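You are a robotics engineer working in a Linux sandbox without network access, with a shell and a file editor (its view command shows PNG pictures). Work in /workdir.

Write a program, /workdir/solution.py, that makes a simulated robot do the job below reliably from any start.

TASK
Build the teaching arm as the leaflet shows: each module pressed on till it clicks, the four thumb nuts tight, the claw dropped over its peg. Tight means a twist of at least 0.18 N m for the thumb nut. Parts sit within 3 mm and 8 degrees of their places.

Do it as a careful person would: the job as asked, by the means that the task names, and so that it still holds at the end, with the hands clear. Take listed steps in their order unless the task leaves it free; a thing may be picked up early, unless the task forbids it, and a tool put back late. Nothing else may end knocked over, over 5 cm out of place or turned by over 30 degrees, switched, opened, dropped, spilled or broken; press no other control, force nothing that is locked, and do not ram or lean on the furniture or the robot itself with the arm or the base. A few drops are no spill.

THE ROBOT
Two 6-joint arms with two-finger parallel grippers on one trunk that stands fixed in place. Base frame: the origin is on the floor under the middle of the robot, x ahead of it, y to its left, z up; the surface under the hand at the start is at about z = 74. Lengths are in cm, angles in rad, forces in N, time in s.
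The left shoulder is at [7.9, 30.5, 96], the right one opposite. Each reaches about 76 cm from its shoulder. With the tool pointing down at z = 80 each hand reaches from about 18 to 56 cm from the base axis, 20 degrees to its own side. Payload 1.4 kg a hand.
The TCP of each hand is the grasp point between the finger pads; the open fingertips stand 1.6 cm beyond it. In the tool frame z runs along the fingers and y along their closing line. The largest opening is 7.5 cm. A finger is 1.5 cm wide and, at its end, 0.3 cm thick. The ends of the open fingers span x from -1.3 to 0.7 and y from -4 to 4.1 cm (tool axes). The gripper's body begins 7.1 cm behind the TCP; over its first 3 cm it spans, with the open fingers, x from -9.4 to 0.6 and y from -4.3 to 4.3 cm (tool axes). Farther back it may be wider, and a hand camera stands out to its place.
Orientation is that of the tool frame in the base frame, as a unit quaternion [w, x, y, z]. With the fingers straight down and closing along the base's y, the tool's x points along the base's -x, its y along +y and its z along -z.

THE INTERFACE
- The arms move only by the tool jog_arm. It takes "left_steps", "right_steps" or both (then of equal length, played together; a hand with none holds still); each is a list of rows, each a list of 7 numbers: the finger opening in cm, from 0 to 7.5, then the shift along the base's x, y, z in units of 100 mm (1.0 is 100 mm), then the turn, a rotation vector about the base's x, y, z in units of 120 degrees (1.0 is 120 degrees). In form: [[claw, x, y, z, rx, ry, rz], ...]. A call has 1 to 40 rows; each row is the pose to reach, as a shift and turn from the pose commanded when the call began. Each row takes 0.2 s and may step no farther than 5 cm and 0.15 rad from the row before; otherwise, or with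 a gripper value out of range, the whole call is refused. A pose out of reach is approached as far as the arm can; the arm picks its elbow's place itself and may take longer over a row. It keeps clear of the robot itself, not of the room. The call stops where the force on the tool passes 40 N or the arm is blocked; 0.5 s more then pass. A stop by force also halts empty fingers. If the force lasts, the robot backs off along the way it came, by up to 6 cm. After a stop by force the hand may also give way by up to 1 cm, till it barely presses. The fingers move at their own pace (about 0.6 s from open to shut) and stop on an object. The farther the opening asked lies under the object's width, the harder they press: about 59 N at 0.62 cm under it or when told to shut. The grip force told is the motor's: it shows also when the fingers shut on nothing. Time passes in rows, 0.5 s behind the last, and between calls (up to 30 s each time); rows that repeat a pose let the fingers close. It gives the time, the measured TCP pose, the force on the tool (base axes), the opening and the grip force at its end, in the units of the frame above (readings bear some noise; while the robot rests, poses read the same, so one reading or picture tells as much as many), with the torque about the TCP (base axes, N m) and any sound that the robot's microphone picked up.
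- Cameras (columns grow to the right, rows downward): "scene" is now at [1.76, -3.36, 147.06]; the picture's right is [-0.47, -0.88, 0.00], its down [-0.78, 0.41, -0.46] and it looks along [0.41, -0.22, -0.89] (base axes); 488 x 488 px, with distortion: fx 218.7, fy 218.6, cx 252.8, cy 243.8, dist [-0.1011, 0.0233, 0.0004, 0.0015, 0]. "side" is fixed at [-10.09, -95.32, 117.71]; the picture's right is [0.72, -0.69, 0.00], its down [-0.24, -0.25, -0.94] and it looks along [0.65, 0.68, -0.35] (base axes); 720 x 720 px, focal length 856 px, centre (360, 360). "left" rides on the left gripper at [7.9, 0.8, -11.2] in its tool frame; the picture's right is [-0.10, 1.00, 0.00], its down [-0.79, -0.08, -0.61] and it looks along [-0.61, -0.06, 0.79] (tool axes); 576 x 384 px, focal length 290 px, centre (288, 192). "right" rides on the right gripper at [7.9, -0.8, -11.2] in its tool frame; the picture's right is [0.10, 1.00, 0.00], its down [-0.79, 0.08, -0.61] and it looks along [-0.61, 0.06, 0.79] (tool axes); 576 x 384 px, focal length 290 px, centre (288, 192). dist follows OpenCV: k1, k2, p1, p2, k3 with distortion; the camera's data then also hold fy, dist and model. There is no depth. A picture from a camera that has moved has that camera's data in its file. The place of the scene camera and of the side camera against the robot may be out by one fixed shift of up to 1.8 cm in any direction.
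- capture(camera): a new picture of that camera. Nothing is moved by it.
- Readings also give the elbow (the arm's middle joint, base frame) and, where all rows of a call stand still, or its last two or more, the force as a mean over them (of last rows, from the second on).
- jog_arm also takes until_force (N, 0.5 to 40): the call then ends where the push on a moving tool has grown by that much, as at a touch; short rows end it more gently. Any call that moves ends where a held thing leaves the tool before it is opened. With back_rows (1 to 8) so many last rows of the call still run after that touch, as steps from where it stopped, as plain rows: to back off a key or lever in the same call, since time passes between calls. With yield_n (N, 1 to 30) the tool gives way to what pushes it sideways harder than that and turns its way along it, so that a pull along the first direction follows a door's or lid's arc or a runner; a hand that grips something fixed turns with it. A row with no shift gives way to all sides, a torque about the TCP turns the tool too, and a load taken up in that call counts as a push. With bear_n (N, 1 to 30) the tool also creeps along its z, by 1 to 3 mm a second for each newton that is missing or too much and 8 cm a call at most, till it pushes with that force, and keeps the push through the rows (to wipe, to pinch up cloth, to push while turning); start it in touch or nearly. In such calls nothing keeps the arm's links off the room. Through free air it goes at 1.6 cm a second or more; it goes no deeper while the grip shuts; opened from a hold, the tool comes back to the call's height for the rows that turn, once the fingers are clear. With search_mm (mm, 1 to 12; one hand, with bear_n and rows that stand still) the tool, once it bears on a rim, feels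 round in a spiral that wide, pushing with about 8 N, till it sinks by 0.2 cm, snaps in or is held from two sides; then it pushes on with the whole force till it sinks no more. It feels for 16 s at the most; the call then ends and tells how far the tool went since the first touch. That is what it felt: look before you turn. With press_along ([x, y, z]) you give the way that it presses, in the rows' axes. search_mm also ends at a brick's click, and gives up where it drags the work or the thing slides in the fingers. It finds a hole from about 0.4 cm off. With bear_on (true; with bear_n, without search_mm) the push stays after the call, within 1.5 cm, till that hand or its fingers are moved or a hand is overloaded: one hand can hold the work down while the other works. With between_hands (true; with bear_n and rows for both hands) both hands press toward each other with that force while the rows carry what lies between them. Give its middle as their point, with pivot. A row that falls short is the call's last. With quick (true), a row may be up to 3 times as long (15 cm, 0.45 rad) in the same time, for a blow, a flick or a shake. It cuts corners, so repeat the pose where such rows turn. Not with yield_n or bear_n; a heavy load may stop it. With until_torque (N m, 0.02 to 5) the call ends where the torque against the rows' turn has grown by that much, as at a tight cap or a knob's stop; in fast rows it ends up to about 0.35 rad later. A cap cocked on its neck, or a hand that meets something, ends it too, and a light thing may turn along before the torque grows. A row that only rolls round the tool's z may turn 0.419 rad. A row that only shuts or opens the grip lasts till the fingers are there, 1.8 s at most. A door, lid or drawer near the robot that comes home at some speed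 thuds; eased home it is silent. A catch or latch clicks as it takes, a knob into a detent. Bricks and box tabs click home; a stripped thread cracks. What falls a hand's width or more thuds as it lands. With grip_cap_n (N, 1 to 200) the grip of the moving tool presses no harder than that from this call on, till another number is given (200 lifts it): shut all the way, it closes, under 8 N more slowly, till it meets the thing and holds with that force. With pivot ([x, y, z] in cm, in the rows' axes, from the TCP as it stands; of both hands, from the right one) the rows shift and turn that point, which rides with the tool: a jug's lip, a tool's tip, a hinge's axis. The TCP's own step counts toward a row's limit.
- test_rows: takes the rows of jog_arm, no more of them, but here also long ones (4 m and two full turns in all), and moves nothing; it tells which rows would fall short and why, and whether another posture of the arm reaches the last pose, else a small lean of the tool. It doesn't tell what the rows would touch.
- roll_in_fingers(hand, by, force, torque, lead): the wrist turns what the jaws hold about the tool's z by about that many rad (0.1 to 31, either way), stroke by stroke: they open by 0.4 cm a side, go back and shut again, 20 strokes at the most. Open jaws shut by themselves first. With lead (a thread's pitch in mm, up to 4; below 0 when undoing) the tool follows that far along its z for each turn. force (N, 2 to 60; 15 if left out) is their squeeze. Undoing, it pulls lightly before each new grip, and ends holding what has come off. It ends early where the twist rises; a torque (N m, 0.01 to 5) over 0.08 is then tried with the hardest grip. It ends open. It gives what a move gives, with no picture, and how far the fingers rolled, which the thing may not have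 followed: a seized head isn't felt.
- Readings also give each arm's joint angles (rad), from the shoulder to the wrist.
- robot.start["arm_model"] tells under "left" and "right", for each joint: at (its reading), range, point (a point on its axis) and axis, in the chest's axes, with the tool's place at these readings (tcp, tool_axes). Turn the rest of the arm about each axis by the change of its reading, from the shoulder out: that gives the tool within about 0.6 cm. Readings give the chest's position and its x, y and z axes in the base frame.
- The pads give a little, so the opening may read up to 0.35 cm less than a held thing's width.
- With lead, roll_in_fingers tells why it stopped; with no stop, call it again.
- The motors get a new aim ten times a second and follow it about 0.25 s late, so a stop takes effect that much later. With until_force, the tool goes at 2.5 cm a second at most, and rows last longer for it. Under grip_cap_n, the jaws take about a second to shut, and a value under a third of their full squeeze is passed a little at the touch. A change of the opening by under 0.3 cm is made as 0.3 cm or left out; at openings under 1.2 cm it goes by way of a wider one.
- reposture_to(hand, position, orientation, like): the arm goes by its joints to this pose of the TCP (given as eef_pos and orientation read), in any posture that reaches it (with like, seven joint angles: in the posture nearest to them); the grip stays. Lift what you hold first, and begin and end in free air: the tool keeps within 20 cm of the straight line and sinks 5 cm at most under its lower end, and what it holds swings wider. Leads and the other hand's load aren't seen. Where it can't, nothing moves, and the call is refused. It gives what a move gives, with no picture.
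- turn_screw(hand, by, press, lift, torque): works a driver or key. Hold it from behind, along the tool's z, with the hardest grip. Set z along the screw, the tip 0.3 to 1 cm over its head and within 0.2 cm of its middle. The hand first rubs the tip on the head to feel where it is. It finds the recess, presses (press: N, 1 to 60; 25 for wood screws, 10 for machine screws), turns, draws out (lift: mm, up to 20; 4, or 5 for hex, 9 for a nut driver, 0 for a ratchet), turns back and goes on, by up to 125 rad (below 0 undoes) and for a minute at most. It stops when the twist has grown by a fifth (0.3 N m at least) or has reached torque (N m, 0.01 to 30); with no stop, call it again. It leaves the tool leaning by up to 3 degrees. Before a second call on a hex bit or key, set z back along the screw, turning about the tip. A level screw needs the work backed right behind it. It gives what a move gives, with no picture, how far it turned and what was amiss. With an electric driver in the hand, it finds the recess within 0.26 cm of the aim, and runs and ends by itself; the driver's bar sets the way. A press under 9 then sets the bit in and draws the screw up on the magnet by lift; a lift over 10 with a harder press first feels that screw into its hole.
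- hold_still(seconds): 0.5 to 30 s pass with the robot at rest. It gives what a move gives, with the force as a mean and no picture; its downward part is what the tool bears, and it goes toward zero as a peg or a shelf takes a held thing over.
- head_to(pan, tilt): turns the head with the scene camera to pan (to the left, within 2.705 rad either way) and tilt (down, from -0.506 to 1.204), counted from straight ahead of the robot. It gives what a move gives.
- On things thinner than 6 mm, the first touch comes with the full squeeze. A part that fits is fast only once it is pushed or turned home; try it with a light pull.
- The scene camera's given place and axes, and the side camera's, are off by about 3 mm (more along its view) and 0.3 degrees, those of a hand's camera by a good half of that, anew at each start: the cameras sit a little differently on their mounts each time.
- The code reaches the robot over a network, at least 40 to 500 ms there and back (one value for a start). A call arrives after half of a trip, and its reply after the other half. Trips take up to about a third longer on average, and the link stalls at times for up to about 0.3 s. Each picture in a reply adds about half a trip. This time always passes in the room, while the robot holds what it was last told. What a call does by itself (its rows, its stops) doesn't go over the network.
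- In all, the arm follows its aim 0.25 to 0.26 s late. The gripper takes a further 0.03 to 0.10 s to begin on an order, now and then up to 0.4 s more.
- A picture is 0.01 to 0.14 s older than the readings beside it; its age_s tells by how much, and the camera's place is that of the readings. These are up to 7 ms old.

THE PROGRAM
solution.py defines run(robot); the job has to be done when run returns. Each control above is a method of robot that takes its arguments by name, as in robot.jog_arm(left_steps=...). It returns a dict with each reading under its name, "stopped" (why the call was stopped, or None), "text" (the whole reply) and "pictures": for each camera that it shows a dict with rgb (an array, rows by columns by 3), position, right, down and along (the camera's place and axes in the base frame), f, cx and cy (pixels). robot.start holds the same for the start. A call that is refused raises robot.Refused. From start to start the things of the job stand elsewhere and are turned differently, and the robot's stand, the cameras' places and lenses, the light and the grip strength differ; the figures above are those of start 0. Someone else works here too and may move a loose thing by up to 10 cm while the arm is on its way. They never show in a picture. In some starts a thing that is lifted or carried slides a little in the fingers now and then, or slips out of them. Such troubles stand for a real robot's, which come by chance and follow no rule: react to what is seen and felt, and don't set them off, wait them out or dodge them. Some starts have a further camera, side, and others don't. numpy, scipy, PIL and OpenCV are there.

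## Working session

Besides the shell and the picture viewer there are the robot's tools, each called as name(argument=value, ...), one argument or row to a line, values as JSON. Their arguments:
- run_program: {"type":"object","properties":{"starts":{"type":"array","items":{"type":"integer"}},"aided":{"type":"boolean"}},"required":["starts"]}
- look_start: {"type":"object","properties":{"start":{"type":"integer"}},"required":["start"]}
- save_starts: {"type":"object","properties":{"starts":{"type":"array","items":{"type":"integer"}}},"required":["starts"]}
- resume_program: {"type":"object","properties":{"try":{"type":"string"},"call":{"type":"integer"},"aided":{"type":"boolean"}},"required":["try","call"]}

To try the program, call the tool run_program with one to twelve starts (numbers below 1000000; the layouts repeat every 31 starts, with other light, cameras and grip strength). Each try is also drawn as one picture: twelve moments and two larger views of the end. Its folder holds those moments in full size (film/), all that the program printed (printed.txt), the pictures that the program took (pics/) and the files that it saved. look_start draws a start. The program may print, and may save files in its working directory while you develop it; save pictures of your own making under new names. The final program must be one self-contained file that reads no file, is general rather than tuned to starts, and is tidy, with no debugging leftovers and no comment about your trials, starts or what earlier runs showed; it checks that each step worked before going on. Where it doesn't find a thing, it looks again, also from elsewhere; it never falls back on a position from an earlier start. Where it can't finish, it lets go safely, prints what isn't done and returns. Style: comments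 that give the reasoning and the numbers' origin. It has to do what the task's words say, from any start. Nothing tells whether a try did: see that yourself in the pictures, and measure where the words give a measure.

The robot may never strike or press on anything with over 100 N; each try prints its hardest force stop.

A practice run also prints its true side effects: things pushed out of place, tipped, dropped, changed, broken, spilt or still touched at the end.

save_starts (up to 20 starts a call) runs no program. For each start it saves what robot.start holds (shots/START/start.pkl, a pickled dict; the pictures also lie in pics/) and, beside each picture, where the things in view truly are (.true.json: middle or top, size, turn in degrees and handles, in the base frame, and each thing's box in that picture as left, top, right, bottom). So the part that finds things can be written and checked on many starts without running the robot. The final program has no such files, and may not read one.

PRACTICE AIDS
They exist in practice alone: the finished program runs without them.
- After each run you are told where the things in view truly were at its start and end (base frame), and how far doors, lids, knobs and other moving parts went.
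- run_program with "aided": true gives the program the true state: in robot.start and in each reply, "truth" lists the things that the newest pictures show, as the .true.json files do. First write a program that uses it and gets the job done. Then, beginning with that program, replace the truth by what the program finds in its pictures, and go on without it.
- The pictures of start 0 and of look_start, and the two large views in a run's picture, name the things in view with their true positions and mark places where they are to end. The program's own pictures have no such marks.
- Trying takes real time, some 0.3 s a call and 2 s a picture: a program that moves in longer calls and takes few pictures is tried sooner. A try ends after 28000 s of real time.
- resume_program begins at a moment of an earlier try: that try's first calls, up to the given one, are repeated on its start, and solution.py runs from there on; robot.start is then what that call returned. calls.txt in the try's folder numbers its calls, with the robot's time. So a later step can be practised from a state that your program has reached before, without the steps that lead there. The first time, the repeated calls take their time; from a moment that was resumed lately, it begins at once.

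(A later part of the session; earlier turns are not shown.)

```bash
cd /workdir/dev; cat t_303.py; cat t_ex.py; cat mk.py; cat m_full.py; cat m_drop.py
```

```text
from t_id import *
src=open('t_ex.py').read().split('import lib')[0]; exec(src)
run='037_start303'; r=Replay(run,184)
job,thing,shots,spot=load(run,184); w=job.world; job.robot=r
for a in w.arms: a.robot=r
ims=[]
lib.log=lambda *a:(print(f'[{r.n}]',*a) if a[0]!='look' and 'trial' not in a[0] else None); lib.snap=lambda *a:None; lib.dump=lambda *a:None; lib.ROBOT=r
w.find(thing,shots,range(6),.68,spot)
part=[p for p in PARTS if p.name=='upper'][0]
s=plan_stopover(w,part,thing.pose,raised(w['base'].pose,8),job.whim); plan=s[2]; print(plan.grip.heading/DEG,plan.grip.tilt/DEG)
job.pick(part,plan); job.lift(plan.arm,3.5); arm=plan.arm
view=View(pic(r.L[190])[1],arm.table_tint); w.study(arm,view)
sheet([draw(view,arm.camera.pose,w.edges,3,(180,60,400,300),[(thing.shape,thing.pose)],flip=True)],1)
from tools import *
# replays a run offline from a snapshot, as long as the calls agree in kind
class Replay:
    class Refused(Exception): pass
    def __init__(s,run,n): s.start,s.L=calls(run); s.n=n; s.clock=0
    def __getattr__(s,name):
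        if name.startswith('__'): raise AttributeError(name)
        def call(**kw):
            c=s.L[s.n]
            if c[1]!=name: raise SystemExit(f'diverged at {s.n+1}: {name} vs {c[1]}')
            s.n+=1; r=dict(c[3]); s.clock=r.get('clock',s.clock)
            if r.get('pictures'): k,p=pic(c); r['pictures']={k:p}
            return r
        return call
import lib
path=glob.glob(f'/workdir/runs/{sys.argv[1]}/j*{sys.argv[2]}.pkl')[0]; n=int(os.path.basename(path)[1:].split('_')[0])
r=Replay(sys.argv[1],n); job=undump(path,r)
for t in job.world.things.values(): t.__dict__.setdefault('fitted',False); t.__dict__.setdefault('edge_weight',0)
lib.log=lambda *a:(print(f'[{r.n}]',*a) if a[0]!='look' and r.n>=int(sys.argv[3]) else None); lib.snap=lambda *a:None; lib.dump=lambda *a:None; lib.ROBOT=r
job.build()
# builds solution.py for practice: library + recorder + a main file
import sys,glob
parts=[open(f).read() for f in sorted(glob.glob('/workdir/src/[a-z]_*.py'))]
lib=''.join(parts)+'\n'+open('/workdir/dev/rec.py').read()
open('/workdir/dev/lib.py','w').write(lib)
if len(sys.argv)>1:
    open('/workdir/solution.py','w').write(lib+'\n'+'\n'.join(open(f).read() for f in sys.argv[1:]))
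@guarded
def run(robot):
    Job(robot).run()
class Finished(Exception): pass
@guarded
def run(robot):
    job=Job(robot); world=job.world; job.survey()
    seed=int(os.getcwd().split('start')[-1]); rng=np.random.default_rng(seed)
    names=['upper','shoulder','elbow','head','forearm','servo','claw','radio','board','battery','disc','deck','spacer 1','nut 1']
    w=np.array([4,3,3,4,2,3,2,3,1,1,1.5,1.5,1,1.5]); names=rng.choice(names,5,replace=False,p=w/w.sum())
    def set_on(self,part):
        self.stand_up(part); thing=world[part.name]
        s=plan_stopover(world,part,thing.pose,world[part.host].pose@part.seat if part.host=='base' else raised(world['base'].pose,8),self.whim)
        if not s: raise Setback('no stopover')
        self.relay(part,*s[1:]); raise Finished
    Job.set_on=set_on
    for name in names:
        part=[p for p in PARTS if p.name==name][0]; thing=world[name]; job.failures=0
        target=world['base'].pose@part.seat if part.host=='base' else raised(world['base'].pose,8)
        try:
            plan=plan_move(world,part,thing.pose,target,True,job.whim)
            if not plan: plan=plan_stopover(world,part,thing.pose,target,job.whim)[2]
            arm=plan.arm; job.pick(part,plan); job.lift(arm,3.5)
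            way=(world['base'].pose-thing.pose)[:3,3]*[1,1,0]
            step=np.r_[unit(way)*min(rng.uniform(1,8),np.linalg.norm(way)-14),rng.normal(size=3)*[.3,.3,.2]]; step[2]=rng.uniform(1,4)
            rows=arm.rows_for(arm.line([nudged(arm.tool.pose,step)],2.))
            log('##### dropping',name,fmt(step))
            arm.jog(rows+rows[-1:]*4,[0]*(len(rows)-1)+[min(WIDEST,arm.gap+1.2)]*5)
            arm.steer(raised(arm.tool.pose,3)); arm.jog([arm.aim]*4,0); job.free_hands()
        except Exception as e:
            log('##### SETBACK',e,'|',' '.join(f'{f.name}:{f.lineno}' for f in traceback.extract_tb(e.__traceback__)))
            try: job.free_hands()
            except Exception: pass
            continue
        try: job.fit(part); log('##### FAILED',name); print('FAILED',name)
        except Finished: log('##### recovered',name,thing.pose[:3,3]); print('recovered',name)
    job.done=PARTS; job.finish()
```

```bash
cd /workdir; cat src/d_belief.py; cat src/c_vision.py
```

```text
# ---------------------------------------------------------------- what is where

class Filter:
    """One Kalman filter over both arms' reading errors and the poses of all things."""

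    def __init__(self):
        self.cov = np.zeros((0, 0))
        self.members = []

    def enrol(self, member, spread):
        old = len(self.cov)
        self.cov = np.pad(self.cov, (0, len(spread)))
        member.index = np.arange(old, len(self.cov))
        self.members.append(member)
        self.loosen(member, spread)

    def loosen(self, member, spread, axes=None):
        """Adds uncertainty, along the member's own axes if these are given."""
        noise = np.diag(np.square(spread))
        if axes is not None:
            both = np.kron(np.eye(2), axes)
            noise = both @ noise @ both.T
        self.cov[np.ix_(member.index, member.index)] += noise

    def fade(self, member, keep, spread):
        """Keeps this share of what was known about the member; the rest becomes fresh doubt."""
        self.cov[member.index] *= keep
        self.cov[:, member.index] *= keep
        self.loosen(member, np.sqrt(1 - keep ** 2) * np.asarray(spread))

    def shift(self, step):
        for member in self.members:
            member.shift(step[member.index])

    def observe(self, slopes, residual, spread):
        innovation = slopes @ self.cov @ slopes.T + np.diag(np.square(spread))
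        gain = np.linalg.solve(innovation, slopes @ self.cov).T
        self.shift(gain @ residual)
        self.settle(gain @ slopes @ self.cov)

    def settle(self, drop):
        self.cov -= drop
        self.cov = (self.cov + self.cov.T) / 2

    def spread(self, slopes):                                                     #DEV
        return np.sqrt(np.maximum(((slopes @ self.cov) * slopes).sum(1), 0))      #DEV
                                                                                  #DEV
    def save(self):
        return self.cov.copy(), [dict(vars(member)) for member in self.members]

    def restore(self, saved):
        """Takes back a guess that the picture did not bear out."""
        self.cov = saved[0].copy()
        for member, state in zip(self.members, saved[1]):
            vars(member).update(state)


class Frame:
    """An uncertain pose within a parent frame (None: the robot's base frame)."""

    def __init__(self, kalman, parent, local, spread):
        self.kalman, self.parent, self.local = kalman, parent, local
        kalman.enrol(self, spread)

    def shift(self, step):
        self.local = nudged(self.local, step)

    @property
    def pose(self):
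        return self.parent.pose @ self.local if self.parent else self.local

    def locate(self):
        """The pose in the base frame and its slopes with respect to the filter's state."""
        T, slopes = (self.parent.locate() if self.parent
                     else (np.eye(4), np.zeros((6, len(self.kalman.cov)))))
        R = T[:3, :3]
        slopes[:3] -= cross_matrix(R @ self.local[:3, 3]) @ slopes[3:]
        slopes[:3, self.index[:3]] += R
        slopes[3:, self.index[3:]] += R
        return T @ self.local, slopes

    def within(self, other):
        """As locate, but in the axes of another frame."""
        return relative(other.locate(), self.locate()) if other else self.locate()

    def attach(self, parent):
        """Rides with a new parent from now on, without moving."""
        self.local, slopes = self.within(parent)
        self.parent = parent
        cov = self.kalman.cov
        cov[self.index] = slopes @ cov
        cov[:, self.index] = cov @ slopes.T

    def insist(self, other, wanted, spread):
        """Feeds in that the pose within the other frame is the wanted one."""
        T, slopes = self.within(other)
        self.kalman.observe(slopes, step_between(T, wanted), spread)


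def relative(outer, inner):
    (A, slopes_a), (B, slopes_b) = outer, inner
    slopes = slopes_b - slopes_a
    slopes[:3] += cross_matrix(B[:3, 3] - A[:3, 3]) @ slopes_a[3:]
    R = A[:3, :3].T
    return inv(A) @ B, np.vstack([R @ slopes[:3], R @ slopes[3:]])


def spread6(across, up, lean, yaw):
    return np.array([across, across, up, lean * DEG, lean * DEG, yaw * DEG])


class Thing(Frame):
    def __init__(self, kalman, name):
        super().__init__(kalman, None, np.eye(4), np.zeros(6))
        self.name, self.kind = name, name.rstrip(' 1234')
        self.shape = SHAPES[self.kind]
        self.found = self.fitted = False
        self.support = self.edge_weight = 0.

    def chain(self):
        """This thing, the one that it stands on, and so on down."""
        return [self] + (self.parent.chain() if isinstance(self.parent, Thing) else [])

    @property
    def known(self):
        return all(thing.found for thing in self.chain())

    def rest_on(self, parent, local, spread):
        self.parent, self.local, self.found = parent, local, True
        self.kalman.fade(self, 0, spread)


def fit_edges(kalman, view, camera, things, others, ceiling=14.):
    """Pulls the filter's state until the edges of the things lie on those in the picture.

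    Returns the step made, the fall in covariance that goes with it, and each thing's edges.
    others() gives what else may hide them, as (shape, pose in the base frame).
    """
    total, drop = np.zeros(len(kalman.cov)), np.zeros_like(kalman.cov)
    edges = {}
    while True:
        eye = camera.locate()
        to_camera = inv(eye[0])
        placed = [relative(eye, thing.locate()) for thing in things]
        items = [(thing.shape, T) for thing, (T, _) in zip(things, placed)]
        items += [(shape, to_camera @ T) for shape, T in others()]
        table = to_camera @ pose(UP * TABLE_Z)
        edges, slopes, reaches = {}, [], []
        for k, (thing, (T, slope)) in enumerate(zip(things, placed)):
            doubt = np.sqrt(np.maximum(((slope @ (kalman.cov - drop)) * slope).sum(1), 0))
            play = doubt[:3].max() + .5 * thing.shape.radius * doubt[3:].max()
            distance = max(np.linalg.norm(move(T, thing.shape.middle)), 8)
            reach = np.ceil(np.clip(2.5 + 2.5 * play * view.focal / distance, 3, ceiling))
            found = Edges(view, items, k, table, reach)
            if found.count:
                edges[thing] = found
                slopes.append(slope)
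                reaches.append(reach)
        if not edges:
            return total, drop, edges
        slopes = np.vstack(slopes)
        spread = kalman.cov @ slopes.T
        prior = slopes @ spread
        for share in np.geomspace(.6, .25, 5):
            to_camera = inv(camera.pose)
            info, pull = np.zeros_like(prior), np.zeros(len(prior))
            for k, ((thing, found), reach) in enumerate(zip(edges.items(), reaches)):
                T = to_camera @ thing.pose
                blur = share * reach
                residual, weight, slope = found.system(T, blur)
                weighted = slope.T * weight / (1.3 * blur) ** 2
                # Blur and bevels bias all edges of a thing alike, which caps what they can tell.
                distance = np.linalg.norm(T[:3, 3])
                ray = T[:3, 3] / distance
                floor = np.diag([(.25 * distance / view.focal) ** 2] * 3
                                + [(distance / view.focal * .3 / thing.shape.radius) ** 2] * 3)
                floor[:3, :3] += np.outer(ray, ray) * (
                    .2 * distance ** 2 / view.focal / thing.shape.radius) ** 2
                damping = np.linalg.inv(np.eye(6) + weighted @ slope @ floor)
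                rows = slice(6 * k, 6 * k + 6)
                info[rows, rows] = damping @ weighted @ slope
                pull[rows] = damping @ weighted @ residual
            gain = spread @ np.linalg.inv(np.eye(len(prior)) + info @ prior)
            step = gain @ (pull + info @ (slopes @ total))
            kalman.shift(step - total)
            total = step
        drop = gain @ info @ spread.T
        if max(reaches) <= 4:
            break
        ceiling = max(4., np.ceil(max(reaches) / 2))
    to_camera = inv(camera.pose)
    for thing, found in edges.items():
        found.system(to_camera @ thing.pose, 1.)
    return total, drop, edges


# ---------------------------------------------------------------- pictures

def colour_features(rgb):
    """Log red/green, log blue/green and log brightness: light and colour cast only shift them."""
    log = np.log(np.asarray(rgb, 'f4') + 10)
    return np.stack([log[..., 0] - log[..., 1], log[..., 2] - log[..., 1], log.mean(-1)], -1)


# Each colour's features less the table's, as they spread in hand pictures of the kit:
# three means, three standard deviations and the correlations 0-1, 0-2 and 1-2.
COLOURS = np.array([
    (0, 0, 0, .5, .5, .8, 0, 0, 0),                                 # anything
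    (-.003, .003, -.061, .026, .025, .182, -.05, .09, -.11),        # table
    (.121, -.064, -1.161, .054, .055, .268, -.62, .40, -.44),       # black
    (.153, -.089, -.493, .026, .027, .167, -.08, -.03, .01),        # slate
    (.141, -.080, -.562, .033, .034, .281, -.36, .24, -.33),        # grey
    (.186, -.175, .240, .028, .026, .197, -.12, -.09, -.06),        # white
    (.755, -.656, -.277, .141, .160, .288, -.53, -.32, .17),        # orange
    (.350, -.898, -.329, .087, .120, .289, -.12, -.12, .15),        # gold
    (-.357, -.561, -.570, .283, .104, .253, -.23, .43, -.16),       # green
    (1.174, -.023, -.882, .137, .089, .277, -.01, -.09, -.04),      # red
    (-.249, .392, -.504, .139, .110, .345, -.51, .41, -.35),        # blue
    (.167, -.139, .048, .036, .041, .195, -.59, .14, -.21),         # aluminium
    (.065, -.021, -.505, .067, .054, .232, -.80, -.24, .21),        # steel
    (.110, -.080, -.250, .060, .060, .330, -.80, .20, -.20),        # what mirrors its surroundings
    (.164, -.119, -.783, .031, .033, .215, -.30, .24, -.26),        # finger
])
TINT = COLOURS[:, :3].astype('f4')
WHITEN = np.array([np.linalg.cholesky(np.linalg.inv(
    np.outer(row[:3], row[:3]) * [[1, row[3], row[4]], [row[3], 1, row[5]], [row[4], row[5], 1]]))
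    for row in COLOURS[:, 3:]], 'f4')


def misfit(features, colour):
    z = np.einsum('...i,...ij->...j', features - TINT[colour], WHITEN[colour])
    return (z * z).sum(-1)


def likeness(features, colour):
    """Log likelihood of a colour: zero at four standard deviations, long-tailed for shadows."""
    z = (features - TINT[colour]) @ WHITEN[colour]
    return (6 - 5 * np.log1p((z * z).sum(-1) / 7)).astype('f4')


class View:
    """One hand-camera picture, its colours taken relative to the blue of the table."""

    def __init__(self, picture, table_tint):
        self.rgb = picture['rgb'].astype('f4')
        self.size = np.array(self.rgb.shape[1::-1])
        self.focal = picture['f']
        self.centre = np.array([picture['cx'], picture['cy']]) - .5
        axes = np.array([picture['right'], picture['down'], picture['along']]).T
        self.reported = pose(picture['position'], nearest_rotation(axes))
        self.features = colour_features(cv2.GaussianBlur(self.rgb, (0, 0), .6)) - table_tint

    def project(self, points):
        return points[..., :2] / np.maximum(points[..., 2:], .5) * self.focal + self.centre

    def rays(self, pixels):
        flat = (pixels.reshape(-1, 2) - self.centre) / self.focal
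        return np.c_[flat, np.ones(len(flat))]

    def inside(self, pixels, margin=0):
        return ((pixels >= margin) & (pixels < self.size - 1 - margin)).all(-1)


def sample(image, pixels):
    return cv2.remap(image, pixels.astype('f4'), None, cv2.INTER_LINEAR,
                     borderMode=cv2.BORDER_REPLICATE)


class Edges:
    """The visible edge points of one shape, each with up to three steps in the picture near it."""

    def __init__(self, view, items, k, table, reach):
        self.view, self.count = view, 0
        shape, T = items[k]
        eye = -T[:3, 3] @ T[:3, :3]
        spacing = 4 * max(np.linalg.norm(eye - shape.middle), 8) / view.focal
        points, directions = shape.outline(eye, spacing)
        seen = move(T, points)
        pixels = view.project(seen)
        tangent = view.project(move(T, points + .02 * directions)) - pixels
        keep = (seen[:, 2] > 3) & view.inside(pixels, 4)
        keep &= np.linalg.norm(tangent, axis=1) * seen[:, 2] > .005 * view.focal
        if keep.sum() < 6:
            return
        points, z, pixels, tangent = points[keep], seen[keep, 2:], pixels[keep], unit(tangent[keep])
        normal = tangent[:, ::-1] * [1, -1]

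        # Rays to both sides of each point tell whether it shows, and between which colours.
        beside = pixels[:, None] + np.array([[-2.2], [-.4], [.4], [2.2]]) * normal[:, None]
        depth, colour, facing, item = (a.reshape(len(z), 4, *a.shape[1:])
                                       for a in cast(items, view.rays(beside), table))
        left, right = colour[:, 1], colour[:, 2]
        keep = (depth[:, 1:3] > z - .25).all(1)
        keep &= ((item[:, 1:3] == k) & (depth[:, 1:3] < z + .35)).any(1)
        keep &= ~((item != k) & (depth < z - .3)).any(1)
        keep &= (left != right) | ((facing[:, 1] * facing[:, 2]).sum(1) < .8)
        if keep.sum() < 6:
            return
        self.points, self.pixels, self.normal = points[keep], pixels[keep], normal[keep]
        self.count = len(self.points)
        left, right, colour = left[keep], right[keep], colour[keep]
        vague = np.isin([left, right], (ANY, STEEL, MIRROR)).any(0)
        narrow = (colour[:, 0] != left) | (colour[:, 3] != right)
        self.trust = (np.where(left == right, .25, 1) * np.where(narrow, .4, 1)
                      * np.where(vague, .5, 1))
        self._match(tangent[keep], left, right, vague, reach)

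    def _match(self, tangent, left, right, vague, reach):
        """Scores every step along each normal by its strength and the colours to its sides."""
        offsets = np.arange(-reach - 2, reach + 2.1, .5)
        line = self.pixels[:, None] + offsets[:, None] * self.normal[:, None]
        profile = sum(sample(self.view.rgb, line + s * tangent[:, None]) for s in (-1.2, 0, 1.2))
        rise = (profile[:, 5:-3] - profile[:, 3:-5]) / 3
        strength = np.sqrt(rise.mean(-1) ** 2 + .5 * rise.var(-1))
        features = sample(self.view.features, line)
        fit = 1 / (1 + (misfit(features[:, :-8], left[:, None]) / 45) ** 2)
        fit /= 1 + (misfit(features[:, 8:], right[:, None]) / 45) ** 2
        weight = np.array([2, 2, 1.])
        wanted = (TINT[right] - TINT[left]) * weight
        got = (features[:, 7:-1] - features[:, 1:-7]) * weight
        agreement = np.clip(.2 + 1.3 * (unit(got) * unit(wanted)[:, None]).sum(-1), 0, 1)
        distinct = ~vague & (np.linalg.norm(wanted, axis=1) > .3)
        score = fit * np.where(distinct[:, None], agreement, .6) / (1 + (8 / (strength + .1)) ** 2)
        before, at, after = strength[:, :-2], strength[:, 1:-1], strength[:, 2:]
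        score = score[:, 1:-1] * ((at >= before) & (at > after))
        vertex = np.clip(.5 * (before - after) / np.minimum(before - 2 * at + after, -1e-6), -1, 1)
        best = np.argsort(-score, 1)[:, :3]
        self.weights = np.take_along_axis(score, best, 1)
        self.offsets = np.take_along_axis(offsets[5:-5] + .5 * vertex, best, 1)

    def system(self, T, blur):
        """Residuals, weights and slopes for a step of the shape, given as T in camera axes."""
        seen = move(T, self.points)
        shift = ((self.view.project(seen) - self.pixels) * self.normal).sum(1)
        residuals = self.offsets - shift[:, None]
        weights = self.weights * np.exp(-.5 * (residuals / blur) ** 2)
        total = weights.sum(1)
        self.hit = total / (total + .15)
        lateral = self.normal * self.view.focal / seen[:, 2:]
        slope = np.c_[lateral, -(lateral * seen[:, :2]).sum(1) / seen[:, 2]]
        return ((weights * residuals).sum(1) / (total + 1e-12), self.hit * self.trust,
                np.c_[slope, np.cross(seen - T[:3, 3], slope)])

    def support(self):
        """The share of the expected edges that the picture bears out."""
        return self.hit @ self.trust / self.trust.sum()


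class Evidence:
    """How much better each colour explains each pixel than what is known to be there."""

    CELL = 2

    def __init__(self, view, camera, items):
        self.view, self.camera, self.to_camera = view, camera, inv(camera)
        width, height = view.size
        self.pixels = np.stack(np.meshgrid(np.arange(0, width, self.CELL),
                                           np.arange(0, height, self.CELL)), -1)
        features = view.features[::self.CELL, ::self.CELL]
        self.like = np.stack([likeness(features, c) for c in range(len(TINT))])
        self.like[ANY] = 0
        # Beyond the table's rim anything may show, so nothing counts there.
        self.blue = cv2.morphologyEx((self.like[TABLE] > 2).astype('u1'), cv2.MORPH_OPEN,
                                     np.ones((5, 5)))
        self.on_table = np.zeros_like(self.blue)
        if self.blue.any():
            cv2.fillConvexPoly(self.on_table, cv2.convexHull(cv2.findNonZero(self.blue)), 1)
        self.back = np.maximum(self.like[TABLE], 0)
        self.depth = np.full(self.back.shape, np.inf)
        self.explain(items)

    def render(self, items):
        return (a.reshape(self.back.shape + a.shape[1:]) for a in
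                cast(items, self.view.rays(self.pixels), self.to_camera @ pose(UP * TABLE_Z)))

    def explain(self, items):
        """Takes known things (shape, pose in the base frame) out of the running."""
        depth, colour, _, item = self.render([(shape, self.to_camera @ T) for shape, T in items])
        for c in np.unique(colour[item >= 0]):
            covered = (colour == c) & (item >= 0)
            grown = cv2.dilate(covered.astype('u1'), np.ones((3, 3))) > 0
            self.back[grown] = np.maximum(self.back, self.like[WHITE if c == ANY else c])[grown]
        self.depth = np.minimum(self.depth, np.where(item >= 0, depth, np.inf))

    def score(self, shape, poses, thinning=1):
        """Per pose: the gain summed over the surface (cm2), the area that shows, that in all."""
        places, normals, colours, areas = (a[::thinning] for a in shape.skin())
        seen = (self.to_camera @ poses).astype('f4')
        eyes = -(seen[:, None, :3, 3] @ seen[:, :3, :3])[:, 0]
        facing = thinning * areas * np.maximum(unit(eyes - shape.middle) @ normals.T, 0)
        x, y, z = np.moveaxis(seen[:, :3, :3] @ places.T.astype('f4') + seen[:, :3, 3:], 1, 0)
        scale = self.view.focal / self.CELL / np.maximum(z, 1)
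        u = (x * scale + (self.view.centre[0] / self.CELL + .5)).astype(int)
        v = (y * scale + (self.view.centre[1] / self.CELL + .5)).astype(int)
        rows, columns = self.back.shape
        inside = (u > 0) & (u < columns) & (v > 0) & (v < rows) & (z > 3)
        cell = (v * columns + u) * inside
        weight = facing * (inside & (self.depth.take(cell) > z - .5) & (colours != ANY))
        gain = self.like.take(cell + colours * self.back.size) - self.back.take(cell)
        return (np.clip(gain, -3, 3) * weight).sum(1), weight.sum(1), facing.sum(1)

    def cover(self, shape, seen):
        """The gain summed over the pixels that a shape covers, given its pose in camera axes."""
        depth, colour, _, item = self.render([(shape, seen)])
        gain = np.take_along_axis(self.like, colour[None], 0)[0] - self.back
        return np.clip(gain, -3, 3)[(item == 0) & (colour != ANY) & (depth < self.depth + .5)].sum()

    def shows_table(self, places):
        pixels = self.view.project(move(self.to_camera, places))
        return sample(self.blue, pixels / self.CELL) * self.view.inside(pixels)

    def spots(self, shape, height):
        """Places at this height where some colour of the shape lies unexplained."""
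        _, _, colours, areas = shape.skin()
        main = [c for c in set(colours) - {ANY} if areas[colours == c].sum() > .12 * areas.sum()]
        free = (self.like[main].max(0) - self.back > 1.5) & (self.on_table > 0)
        free = cv2.morphologyEx(free.astype('u1'), cv2.MORPH_OPEN, np.ones((2, 2))) > 0
        rays = self.view.rays(self.pixels[free]) @ self.camera[:3, :3].T
        rays = rays[rays[:, 2] < -.2]
        return self.camera[:3, 3] + rays * (height - self.camera[2, 3]) / rays[:, 2:]
```

```bash
cd /workdir; cat src/a_geometry.py; cat src/b_shapes.py
```

```text
import collections
import functools
import itertools
import re

import cv2
import numpy as np
from scipy.spatial import ConvexHull
from scipy.spatial.transform import Rotation

DEG = np.pi / 180
UP = np.array([0., 0., 1.])
TABLE_Z = 74.0


# ---------------------------------------------------------------- geometry

def unit(v):
    return v / (np.linalg.norm(v, axis=-1, keepdims=True) + 1e-12)


def cross_matrix(v):
    return np.array([[0, -v[2], v[1]], [v[2], 0, -v[0]], [-v[1], v[0], 0]])


def turn(vector):
    return cv2.Rodrigues(np.array(vector, float))[0]


def turn_of(rotation):
    return cv2.Rodrigues(np.ascontiguousarray(rotation, float))[0].ravel()


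def about(axis, angle):
    """Rotations about one coordinate axis, for an angle or an array of them."""
    i, j = (axis + 1) % 3, (axis + 2) % 3
    R = np.zeros(np.shape(angle) + (3, 3))
    R[..., axis, axis] = 1
    R[..., i, i] = R[..., j, j] = np.cos(angle)
    R[..., j, i] = np.sin(angle)
    R[..., i, j] = -np.sin(angle)
    return R


def pose(place=(0, 0, 0), R=None, yaw=0.):
    """A 4 x 4 pose; places and rotations may be stacked."""
    R = about(2, yaw) if R is None else R
    T = np.zeros(np.broadcast_shapes(np.shape(place)[:-1], R.shape[:-2]) + (4, 4))
    T[..., :3, :3], T[..., :3, 3], T[..., 3, 3] = R, place, 1
    return T


def inv(T):
    return np.linalg.inv(T)


def move(T, points):
    return np.asarray(points, float) @ T[:3, :3].T + T[:3, 3]


def move_each(poses, points):
    return points @ poses[:, :3, :3].transpose(0, 2, 1) + poses[:, None, :3, 3]


def nudged(T, step):
    """T shifted by step[:3] and turned about its own origin by step[3:] (outer axes)."""
    return pose(T[:3, 3] + step[:3], turn(step[3:]) @ T[:3, :3])


def step_between(A, B):
    return np.r_[B[:3, 3] - A[:3, 3], turn_of(B[:3, :3] @ A[:3, :3].T)]


def raised(T, height):
    return pose(UP * height) @ T


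def yaw_of(T):
    return np.arctan2(T[1, 0], T[0, 0])


def lean_of(T):
    return np.arccos(np.clip(T[2, 2], -1, 1))


# The six ways to lie on a table: upright, on one of four sides, upside down.
RESTS = np.array([about(axis, angle * DEG) for axis, angle in
                  ((0, 0), (0, 90), (0, -90), (1, 90), (1, -90), (0, 180))]).round()


def rest_of(T):
    """The number of the way to lie that a pose is nearest to."""
    return int((RESTS[:, 2] @ T[2, :3]).argmax())


def nearest_rotation(M):
    U, _, V = np.linalg.svd(M)
    return U @ V


# ---------------------------------------------------------------- solids

(ANY, TABLE, BLACK, SLATE, GREY, WHITE, ORANGE, GOLD, GREEN, RED, BLUE, ALU, STEEL,
 MIRROR, FINGER) = range(15)
CUBE = np.array(list(itertools.product((-1., 1.), repeat=3)))
SIDES = (-1, 1)


def span(middle, length):
    return middle - length / 2, middle + length / 2


def box(colour, x, y, z, yaw=0.):
    """Each extent is a (from, to) pair, or a length that is centred on the origin."""
    ends = np.array([span(0, e) if np.isscalar(e) else e for e in (x, y, z)], float)
    return ends.mean(1), (ends[:, 1] - ends[:, 0]) / 2, about(2, yaw), False, colour


def rod(colour, diameter, x, y, z):
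    """A cylinder along the axis whose extent is a (from, to) pair."""
    axis = [np.isscalar(e) for e in (x, y, z)].index(False)
    start, end = (x, y, z)[axis]
    half = np.array([diameter, diameter, abs(end - start)]) / 2
    middle = np.array([np.mean(e) for e in (x, y, z)])
    return middle, half, np.roll(np.eye(3), axis + 1, 0), True, colour


class Shape:
    """A union of coloured boxes and cylinders."""

    def __init__(self, solids):
        self.solids = solids
        self.centre, self.half, self.axes, self.round, self.colour = map(np.array, zip(*solids))
        corners = CUBE * self.half[:, None] @ self.axes.transpose(0, 2, 1) + self.centre[:, None]
        self.low, self.high = corners.min((0, 1)), corners.max((0, 1))
        self.middle = (self.low + self.high) / 2
        self.radius = np.linalg.norm(self.high - self.low) / 2
        self._skin = None

    def placed(self, T):
        return [(move(T, c), h, T[:3, :3] @ R, *rest) for c, h, R, *rest in self.solids]

    def extent(self, direction):
        """How far the shape's box reaches back and forth along a direction."""
        reach = (self.middle + CUBE * (self.high - self.low) / 2) @ direction
        return reach.min(), reach.max()

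    def on_table(self, T):
        """The pose under T in which the shape lies flat on the table."""
        rest = RESTS[rest_of(T)]
        return pose((*T[:2, 3], TABLE_Z - self.extent(rest[2])[0]),
                    about(2, yaw_of(T[:3, :3] @ rest.T)) @ rest)

    def overturned(self, T):
        """The pose T with top and bottom exchanged."""
        return T @ pose(self.middle, RESTS[5]) @ pose(-self.middle)

    def distance(self, points):
        """Signed distance of the points from the surface."""
        local = (points - self.centre[:, None]) @ self.axes
        radial = np.linalg.norm(local[self.round, :, :2], axis=2)
        local[self.round, :, 0] = radial
        local[self.round, :, 1] = 0
        beyond = np.abs(local) - self.half[:, None]
        return (np.linalg.norm(np.maximum(beyond, 0), axis=2) + np.minimum(beyond.max(2), 0)).min(0)

    def cast(self, eye, rays):
        """Ray parameter, colour and normal at the first hit of each ray."""
        o = np.einsum('mji,mj->mi', self.axes, eye - self.centre)[:, :, None].astype('f4')
        d = (self.axes.transpose(0, 2, 1) @ rays.T).astype('f4') + 1e-9
        half = self.half[:, :, None].astype('f4')
        middle, width = -o / d, np.abs(half / d)
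        near, far = middle - width, middle + width
        r = self.round
        if r.any():
            a = d[r, 0] ** 2 + d[r, 1] ** 2
            b = -(o[r, 0] * d[r, 0] + o[r, 1] * d[r, 1]) / a
            c = (half[r, 0] ** 2 - (o[r, 0] + b * d[r, 0]) ** 2 - (o[r, 1] + b * d[r, 1]) ** 2) / a
            root = np.sign(c) * np.sqrt(np.abs(c))
            near[r, 0] = near[r, 1] = b - root
            far[r, 0] = far[r, 1] = b + root
        t = near.max(1)
        t[(t > far.min(1)) | (t < 0)] = np.inf
        solid, ray = t.argmin(0), np.arange(len(rays))
        t, face = t[solid, ray], near[solid, :, ray].argmax(1)
        normal = np.zeros((len(rays), 3))
        normal[ray, face] = -np.sign(d[solid, face, ray])
        wall = r[solid] & (face < 2) & np.isfinite(t)
        s = solid[wall]
        normal[wall, :2] = unit(o[s, :2, 0] + t[wall, None] * d[s, :2, ray[wall]])
        return t, self.colour[solid], np.einsum('nij,nj->ni', self.axes[solid], normal)

    def outline(self, eye, spacing):
        """Points and directions along the edges and rims that face the eye."""
        points, directions = [], []
        for centre, half, axes, is_round, _ in self.solids:
            e = axes.T @ (eye - centre)
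            found, lines = [], []
            if is_round:
                count = max(8, int(2 * np.pi * half[0] / spacing))
                ring = about(2, np.arange(count) * 2 * np.pi / count)
                for end in SIDES:
                    seen = (end * e[2] > half[2]) | (ring[:, :, 0] @ e > half[0])
                    if half[2] > .03 or end * e[2] > 0:
                        found.append((ring[seen, :, 0] + end * UP, ring[seen, :, 1]))
                off_axis = np.hypot(e[0], e[1])
                if off_axis > 1.05 * half[0]:
                    for side in SIDES:
                        angle = np.arctan2(e[1], e[0]) + side * np.arccos(half[0] / off_axis)
                        lines.append((2, about(2, angle)[:, 0]))
            else:
                for axis, a, b in itertools.product(range(3), SIDES, SIDES):
                    i, j = (axis + 1) % 3, (axis + 2) % 3
                    doubled = (half[i] < .03 and a * e[i] < 0) or (half[j] < .03 and b * e[j] < 0)
                    if (a * e[i] > half[i] or b * e[j] > half[j]) and not doubled:
                        lines.append((axis, np.roll([0., a, b], axis)))
            for axis, through in lines:
                count = int(2 * half[axis] / spacing + .5)
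                along = np.tile(np.eye(3)[axis], (count, 1))
                found.append((through + along * (2 * np.arange(count)[:, None] + 1 - count)
                              / max(count, 1), along))
            for spots, along in found:
                points.append(centre + spots * half @ axes.T)
                directions.append(along @ axes.T)
        return np.vstack(points), np.vstack(directions)

    def skin(self):
        """Points on the outer surface: places, normals, colours and the area of each."""
        if self._skin is None:
            spacing = .16 * self.radius ** .85
            patches = []
            for centre, half, axes, is_round, colour in self.solids:
                ticks = [np.linspace(-1, 1, n) * (h - .08) if n > 1 else np.zeros(1)
                         for h, n in zip(half, (2 * half / spacing + 1).astype(int))]
                faces = []
                for axis, side in itertools.product([2] if is_round else range(3), SIDES):
                    grid = [[side * half[i]] if i == axis else ticks[i] for i in range(3)]
                    spots = np.array(list(itertools.product(*grid)))
                    area = 4 * half.prod() / half[axis] / len(spots)
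                    if is_round:
                        spots = spots[np.hypot(spots[:, 0], spots[:, 1]) < half[0]]
                    faces.append((spots, side * np.eye(3)[axis], area))
                count = max(6, 3 * len(ticks[0])) if is_round else 0
                for out in about(2, np.arange(count) * 2 * np.pi / max(count, 1))[:, :, 0]:
                    faces.append((out * half[0] + np.outer(ticks[2], UP), out,
                                  4 * np.pi * half[0] * half[2] / count / len(ticks[2])))
                for spots, normal, area in faces:
                    patches += [(centre + axes @ s, axes @ normal, colour, area) for s in spots]
            places, normals, colours, areas = map(np.array, zip(*patches))
            outer = self.distance(places + .05 * normals) > .03
            self._skin = places[outer], normals[outer], colours[outer], areas[outer]
        return self._skin


class Wedge:
    """A stretch of a finger: the convex hull of two rectangular sections."""

    def __init__(self, first, second):
        self.ends = np.array([first, second], float)
        corners = self.ends.reshape(-1, 3)
        self.planes = np.unique(ConvexHull(corners).equations.round(6), axis=0)
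        self.middle = corners.mean(0)
        self.radius = np.linalg.norm(corners - self.middle, axis=1).max()

    def cast(self, eye, rays):
        slope = rays @ self.planes[:, :3].T + 1e-12
        t = -(self.planes[:, :3] @ eye + self.planes[:, 3]) / slope
        near = np.where(slope < 0, t, -np.inf)
        face, far = near.argmax(1), np.where(slope > 0, t, np.inf).min(1)
        t = near.max(1)
        t[(t > far) | (t < 0)] = np.inf
        return t, np.full(len(rays), FINGER), self.planes[face, :3]


def cast(items, rays, table):
    """Depth, colour, normal and item index that each ray meets (all in camera axes)."""
    depth = (table[:3, 2] @ table[:3, 3]) / (rays @ table[:3, 2] + 1e-12)
    depth[depth < 0] = np.inf
    colour = np.where(depth < 200, TABLE, ANY)
    normal = np.tile(table[:3, 2], (len(rays), 1))
    item = np.full(len(rays), -1)
    heading = unit(rays)
    for k, (shape, T) in enumerate(items):
        middle = move(T, shape.middle)
        along = heading @ middle
        near = (middle @ middle - along ** 2 < shape.radius ** 2) & (along > -shape.radius)
        if near.any():
            i = np.flatnonzero(near)
            t, c, n = shape.cast(-T[:3, 3] @ T[:3, :3], rays[i] @ T[:3, :3])
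            hit = np.isfinite(t) & (t < depth[i] + 1e-3)
            i = i[hit]
            depth[i], colour[i], normal[i], item[i] = t[hit], c[hit], n[hit] @ T[:3, :3].T, k
    return depth, colour, normal, item


# ---------------------------------------------------------------- the kit's shapes
# Sizes are in cm, measured in hand-camera pictures of the kit. Each shape has its origin in the
# middle of its underside (under its socket, if it has one) and its x along the base's when fitted.

BASE_TOP, TRAY_TOP, STAND_TOP = 1.385, .8, 1.4
STUDS = [(x, y) for y in (3.6, -3.6) for x in (-8.7, .3)]       # those far from the robot first
LEAFLET_WIDTH, LEAFLET_SLOPE = 41.5, 1.08


def seat_wall(x, y, length, width):
    """The low white wall around a module's seat on the base."""
    thick, z = .29, (BASE_TOP, 1.87)
    return ([box(WHITE, span(x, length), span(y + s * (width - thick) / 2, thick), z) for s in SIDES]
            + [box(WHITE, span(x + s * (length - thick) / 2, thick), span(y, width), z) for s in SIDES])


def claw_link(side, start, end):
    dx, dy = np.subtract(end, start)
    x, y = np.add(start, end) / 2
    return box(GREY, span(x, np.hypot(dx, dy)), span(side * y, .59), (.02, 1.13),
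               side * np.arctan2(dy, dx))


# The rim of its socket tells which way round a fallen part lies.
SOCKET = box(ANY, 1.4, .9, (-.03, 0))
SHAPES = {kind: Shape(solids) for kind, solids in {
    'base': [box(SLATE, 21.76, 13., (.77, BASE_TOP)),
             *[rod(STEEL, .56, x, y, (BASE_TOP, 5.6)) for x, y in STUDS],
             *[rod(ALU, .56, x, y, (5.6, 6.38)) for x, y in STUDS],
             *seat_wall(-4.21, 0, 4.65, 2.67), *seat_wall(6.79, -3.79, 6.29, 3.69),
             *seat_wall(6.79, 3.02, 6.27, 4.67),
             *[rod(BLACK, 3.17, a * 9.48, b * 5.08, (0, .15)) for a in SIDES for b in SIDES]],
    'battery': [box(BLUE, 5.52, 2.93, (0, 1.78))],
    'board': [box(BLACK, 5.48, 3.91, (0, 1.35)), box(GREEN, 5.28, 3.7, (1.35, 1.44)),
              box(WHITE, span(1.39, 1.38), 2.37, (1.44, 1.71)),
              box(GOLD, span(1.39, .43), 1.55, (1.71, 2.34)),
              box(BLACK, span(-1.28, 1.36), span(-.08, 1.36), (1.44, 1.56)),
              box(WHITE, span(-1.31, 2.2), span(1.4, .59), (1.44, 1.62))],
    'radio': [box(RED, 1.35, 2.34, (0, 1.93)), box(ALU, .83, 1.66, (1.93, 1.97)),
              box(BLACK, .5, 1.6, (-.03, 0))],
    'servo': [box(BLACK, 3.92, 1.93, (0, 1.11)), box(STEEL, 3.92, 1.93, (1.11, 2.29)),
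              box(BLACK, 3.92, 1.93, (2.29, 3.5)), rod(WHITE, 1.48, 0, 0, (3.5, 4.42)),
              box(GOLD, .97, .55, (4.42, 5.22))],
    'spacer': [rod(MIRROR, 1.39, 0, 0, (0, 3.77)), rod(BLACK, .63, 0, 0, (-.01, 3.78))],
    'nut': [rod(GOLD, 2.58, 0, 0, (0, 1.235)), rod(ANY, .6, 0, 0, (-.01, 1.245))],
    'deck': [box(ORANGE, 11.08, 5.2, (0, .54)),
             *[box(ORANGE, span(s * 4.5, 2.18), 9.37, (0, .54)) for s in SIDES],
             *[rod(ANY, .68, a * 4.5, b * 3.6, (.53, .55)) for a in SIDES for b in SIDES],
             rod(ANY, 1.59, 0, 0, (.53, .55))],
    'disc': [rod(WHITE, 5.18, 0, 0, (0, 1.27)), box(GREY, 1.34, .79, (1.27, 2.16)),
             box(BLACK, 1.05, .65, (-.03, 0))],
    'shoulder': [box(ORANGE, 4.2, 2.4, (0, .79)), box(BLACK, 4.15, 2.34, (.79, 3.35)), SOCKET,
                 box(GREY, 1.36, .83, (3.35, 4.24)), rod(WHITE, 2.01, 0, (-1.4, 1.4), 2.08)],
    'upper': [*[box(ORANGE, 2.96, span(s * 1.33, .3), (0, 5.75)) for s in SIDES],
              box(SLATE, 2.74, 2.36, (0, 1.35)), box(GREY, 2.74, 2.36, (4.98, 5.75)),
              box(GREY, 1.34, .84, (5.75, 6.63)), SOCKET,
              *[rod(ANY, 1.05, 0, span(s * 1.33, .32), z) for s in SIDES for z in (2.28, 3.99)]],
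    'elbow': [box(BLACK, 3.15, 1.94, (0, 2.66)), box(GREY, 1.36, .83, (2.66, 3.54)),
              rod(WHITE, 1.5, 0, (-1.19, 1.19), 1.68), SOCKET],
    'forearm': [box(ORANGE, 2.76, 2.38, (0, 1.74)), box(ORANGE, (1.38, 8.94), 1.93, (0, .45)), SOCKET,
                *[box(ORANGE, (1.38, 5.77), span(s * 1.05, .28), (0, 1.74)) for s in SIDES],
                box(GREY, 1.32, .81, (1.74, 2.63)), box(GREY, span(7.49, 1.36), .81, (.45, 1.34))],
    'head': [box(WHITE, 2.18, 2.57, (0, 2.35)), rod(BLACK, 1.25, (1.09, 1.57), 0, 1.57), SOCKET],
    'claw': [box(BLACK, 2.95, 3.31, (0, 1.97)),
             *[rod(WHITE, 1.39, .49, s * .8, (1.97, 2.19)) for s in SIDES],
             *[claw_link(s, (1.39, 1.31), (3.65, 2.28)) for s in SIDES],
             *[claw_link(s, (3.65, 2.28), (6., 1.41)) for s in SIDES]],
    'tray': [box(WHITE, 19.98, 9.95, (0, .7))],
    'stand': [box(WHITE, 10.35, 7.89, (0, .34)),
              *[box(WHITE, span(s * 4.5, .8), 7.89, (0, STAND_TOP - .05)) for s in SIDES]],
    'leaflet': [box(WHITE, (.5, 16.), 42., (0, .2)),
                *Shape([box(WHITE, (0, 30.), LEAFLET_WIDTH, (-.4, 0)),
                        box(ANY, (.8, 29.2), 39.9, (0, .02))])
                .placed(pose((0, 0, .3), about(1, -LEAFLET_SLOPE)))],
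}.items()}
DISC_BODY, DISC_PEG = (Shape([solid]) for solid in SHAPES['disc'].solids[:2])
ROUND = ('nut', 'spacer')


def look_alikes(kind):
    """The turns of a thing that leave its looks the same."""
    lopsided = kind in ('base', 'tray', 'board', 'forearm', 'head', 'claw')
    step = 360 if lopsided else 90 if kind in ROUND else 180
    turns = pose(yaw=np.arange(0, 360, step) * DEG)
    if kind in (*ROUND, 'battery', 'deck'):
        return np.concatenate([turns, SHAPES[kind].overturned(turns)])
    return turns
```

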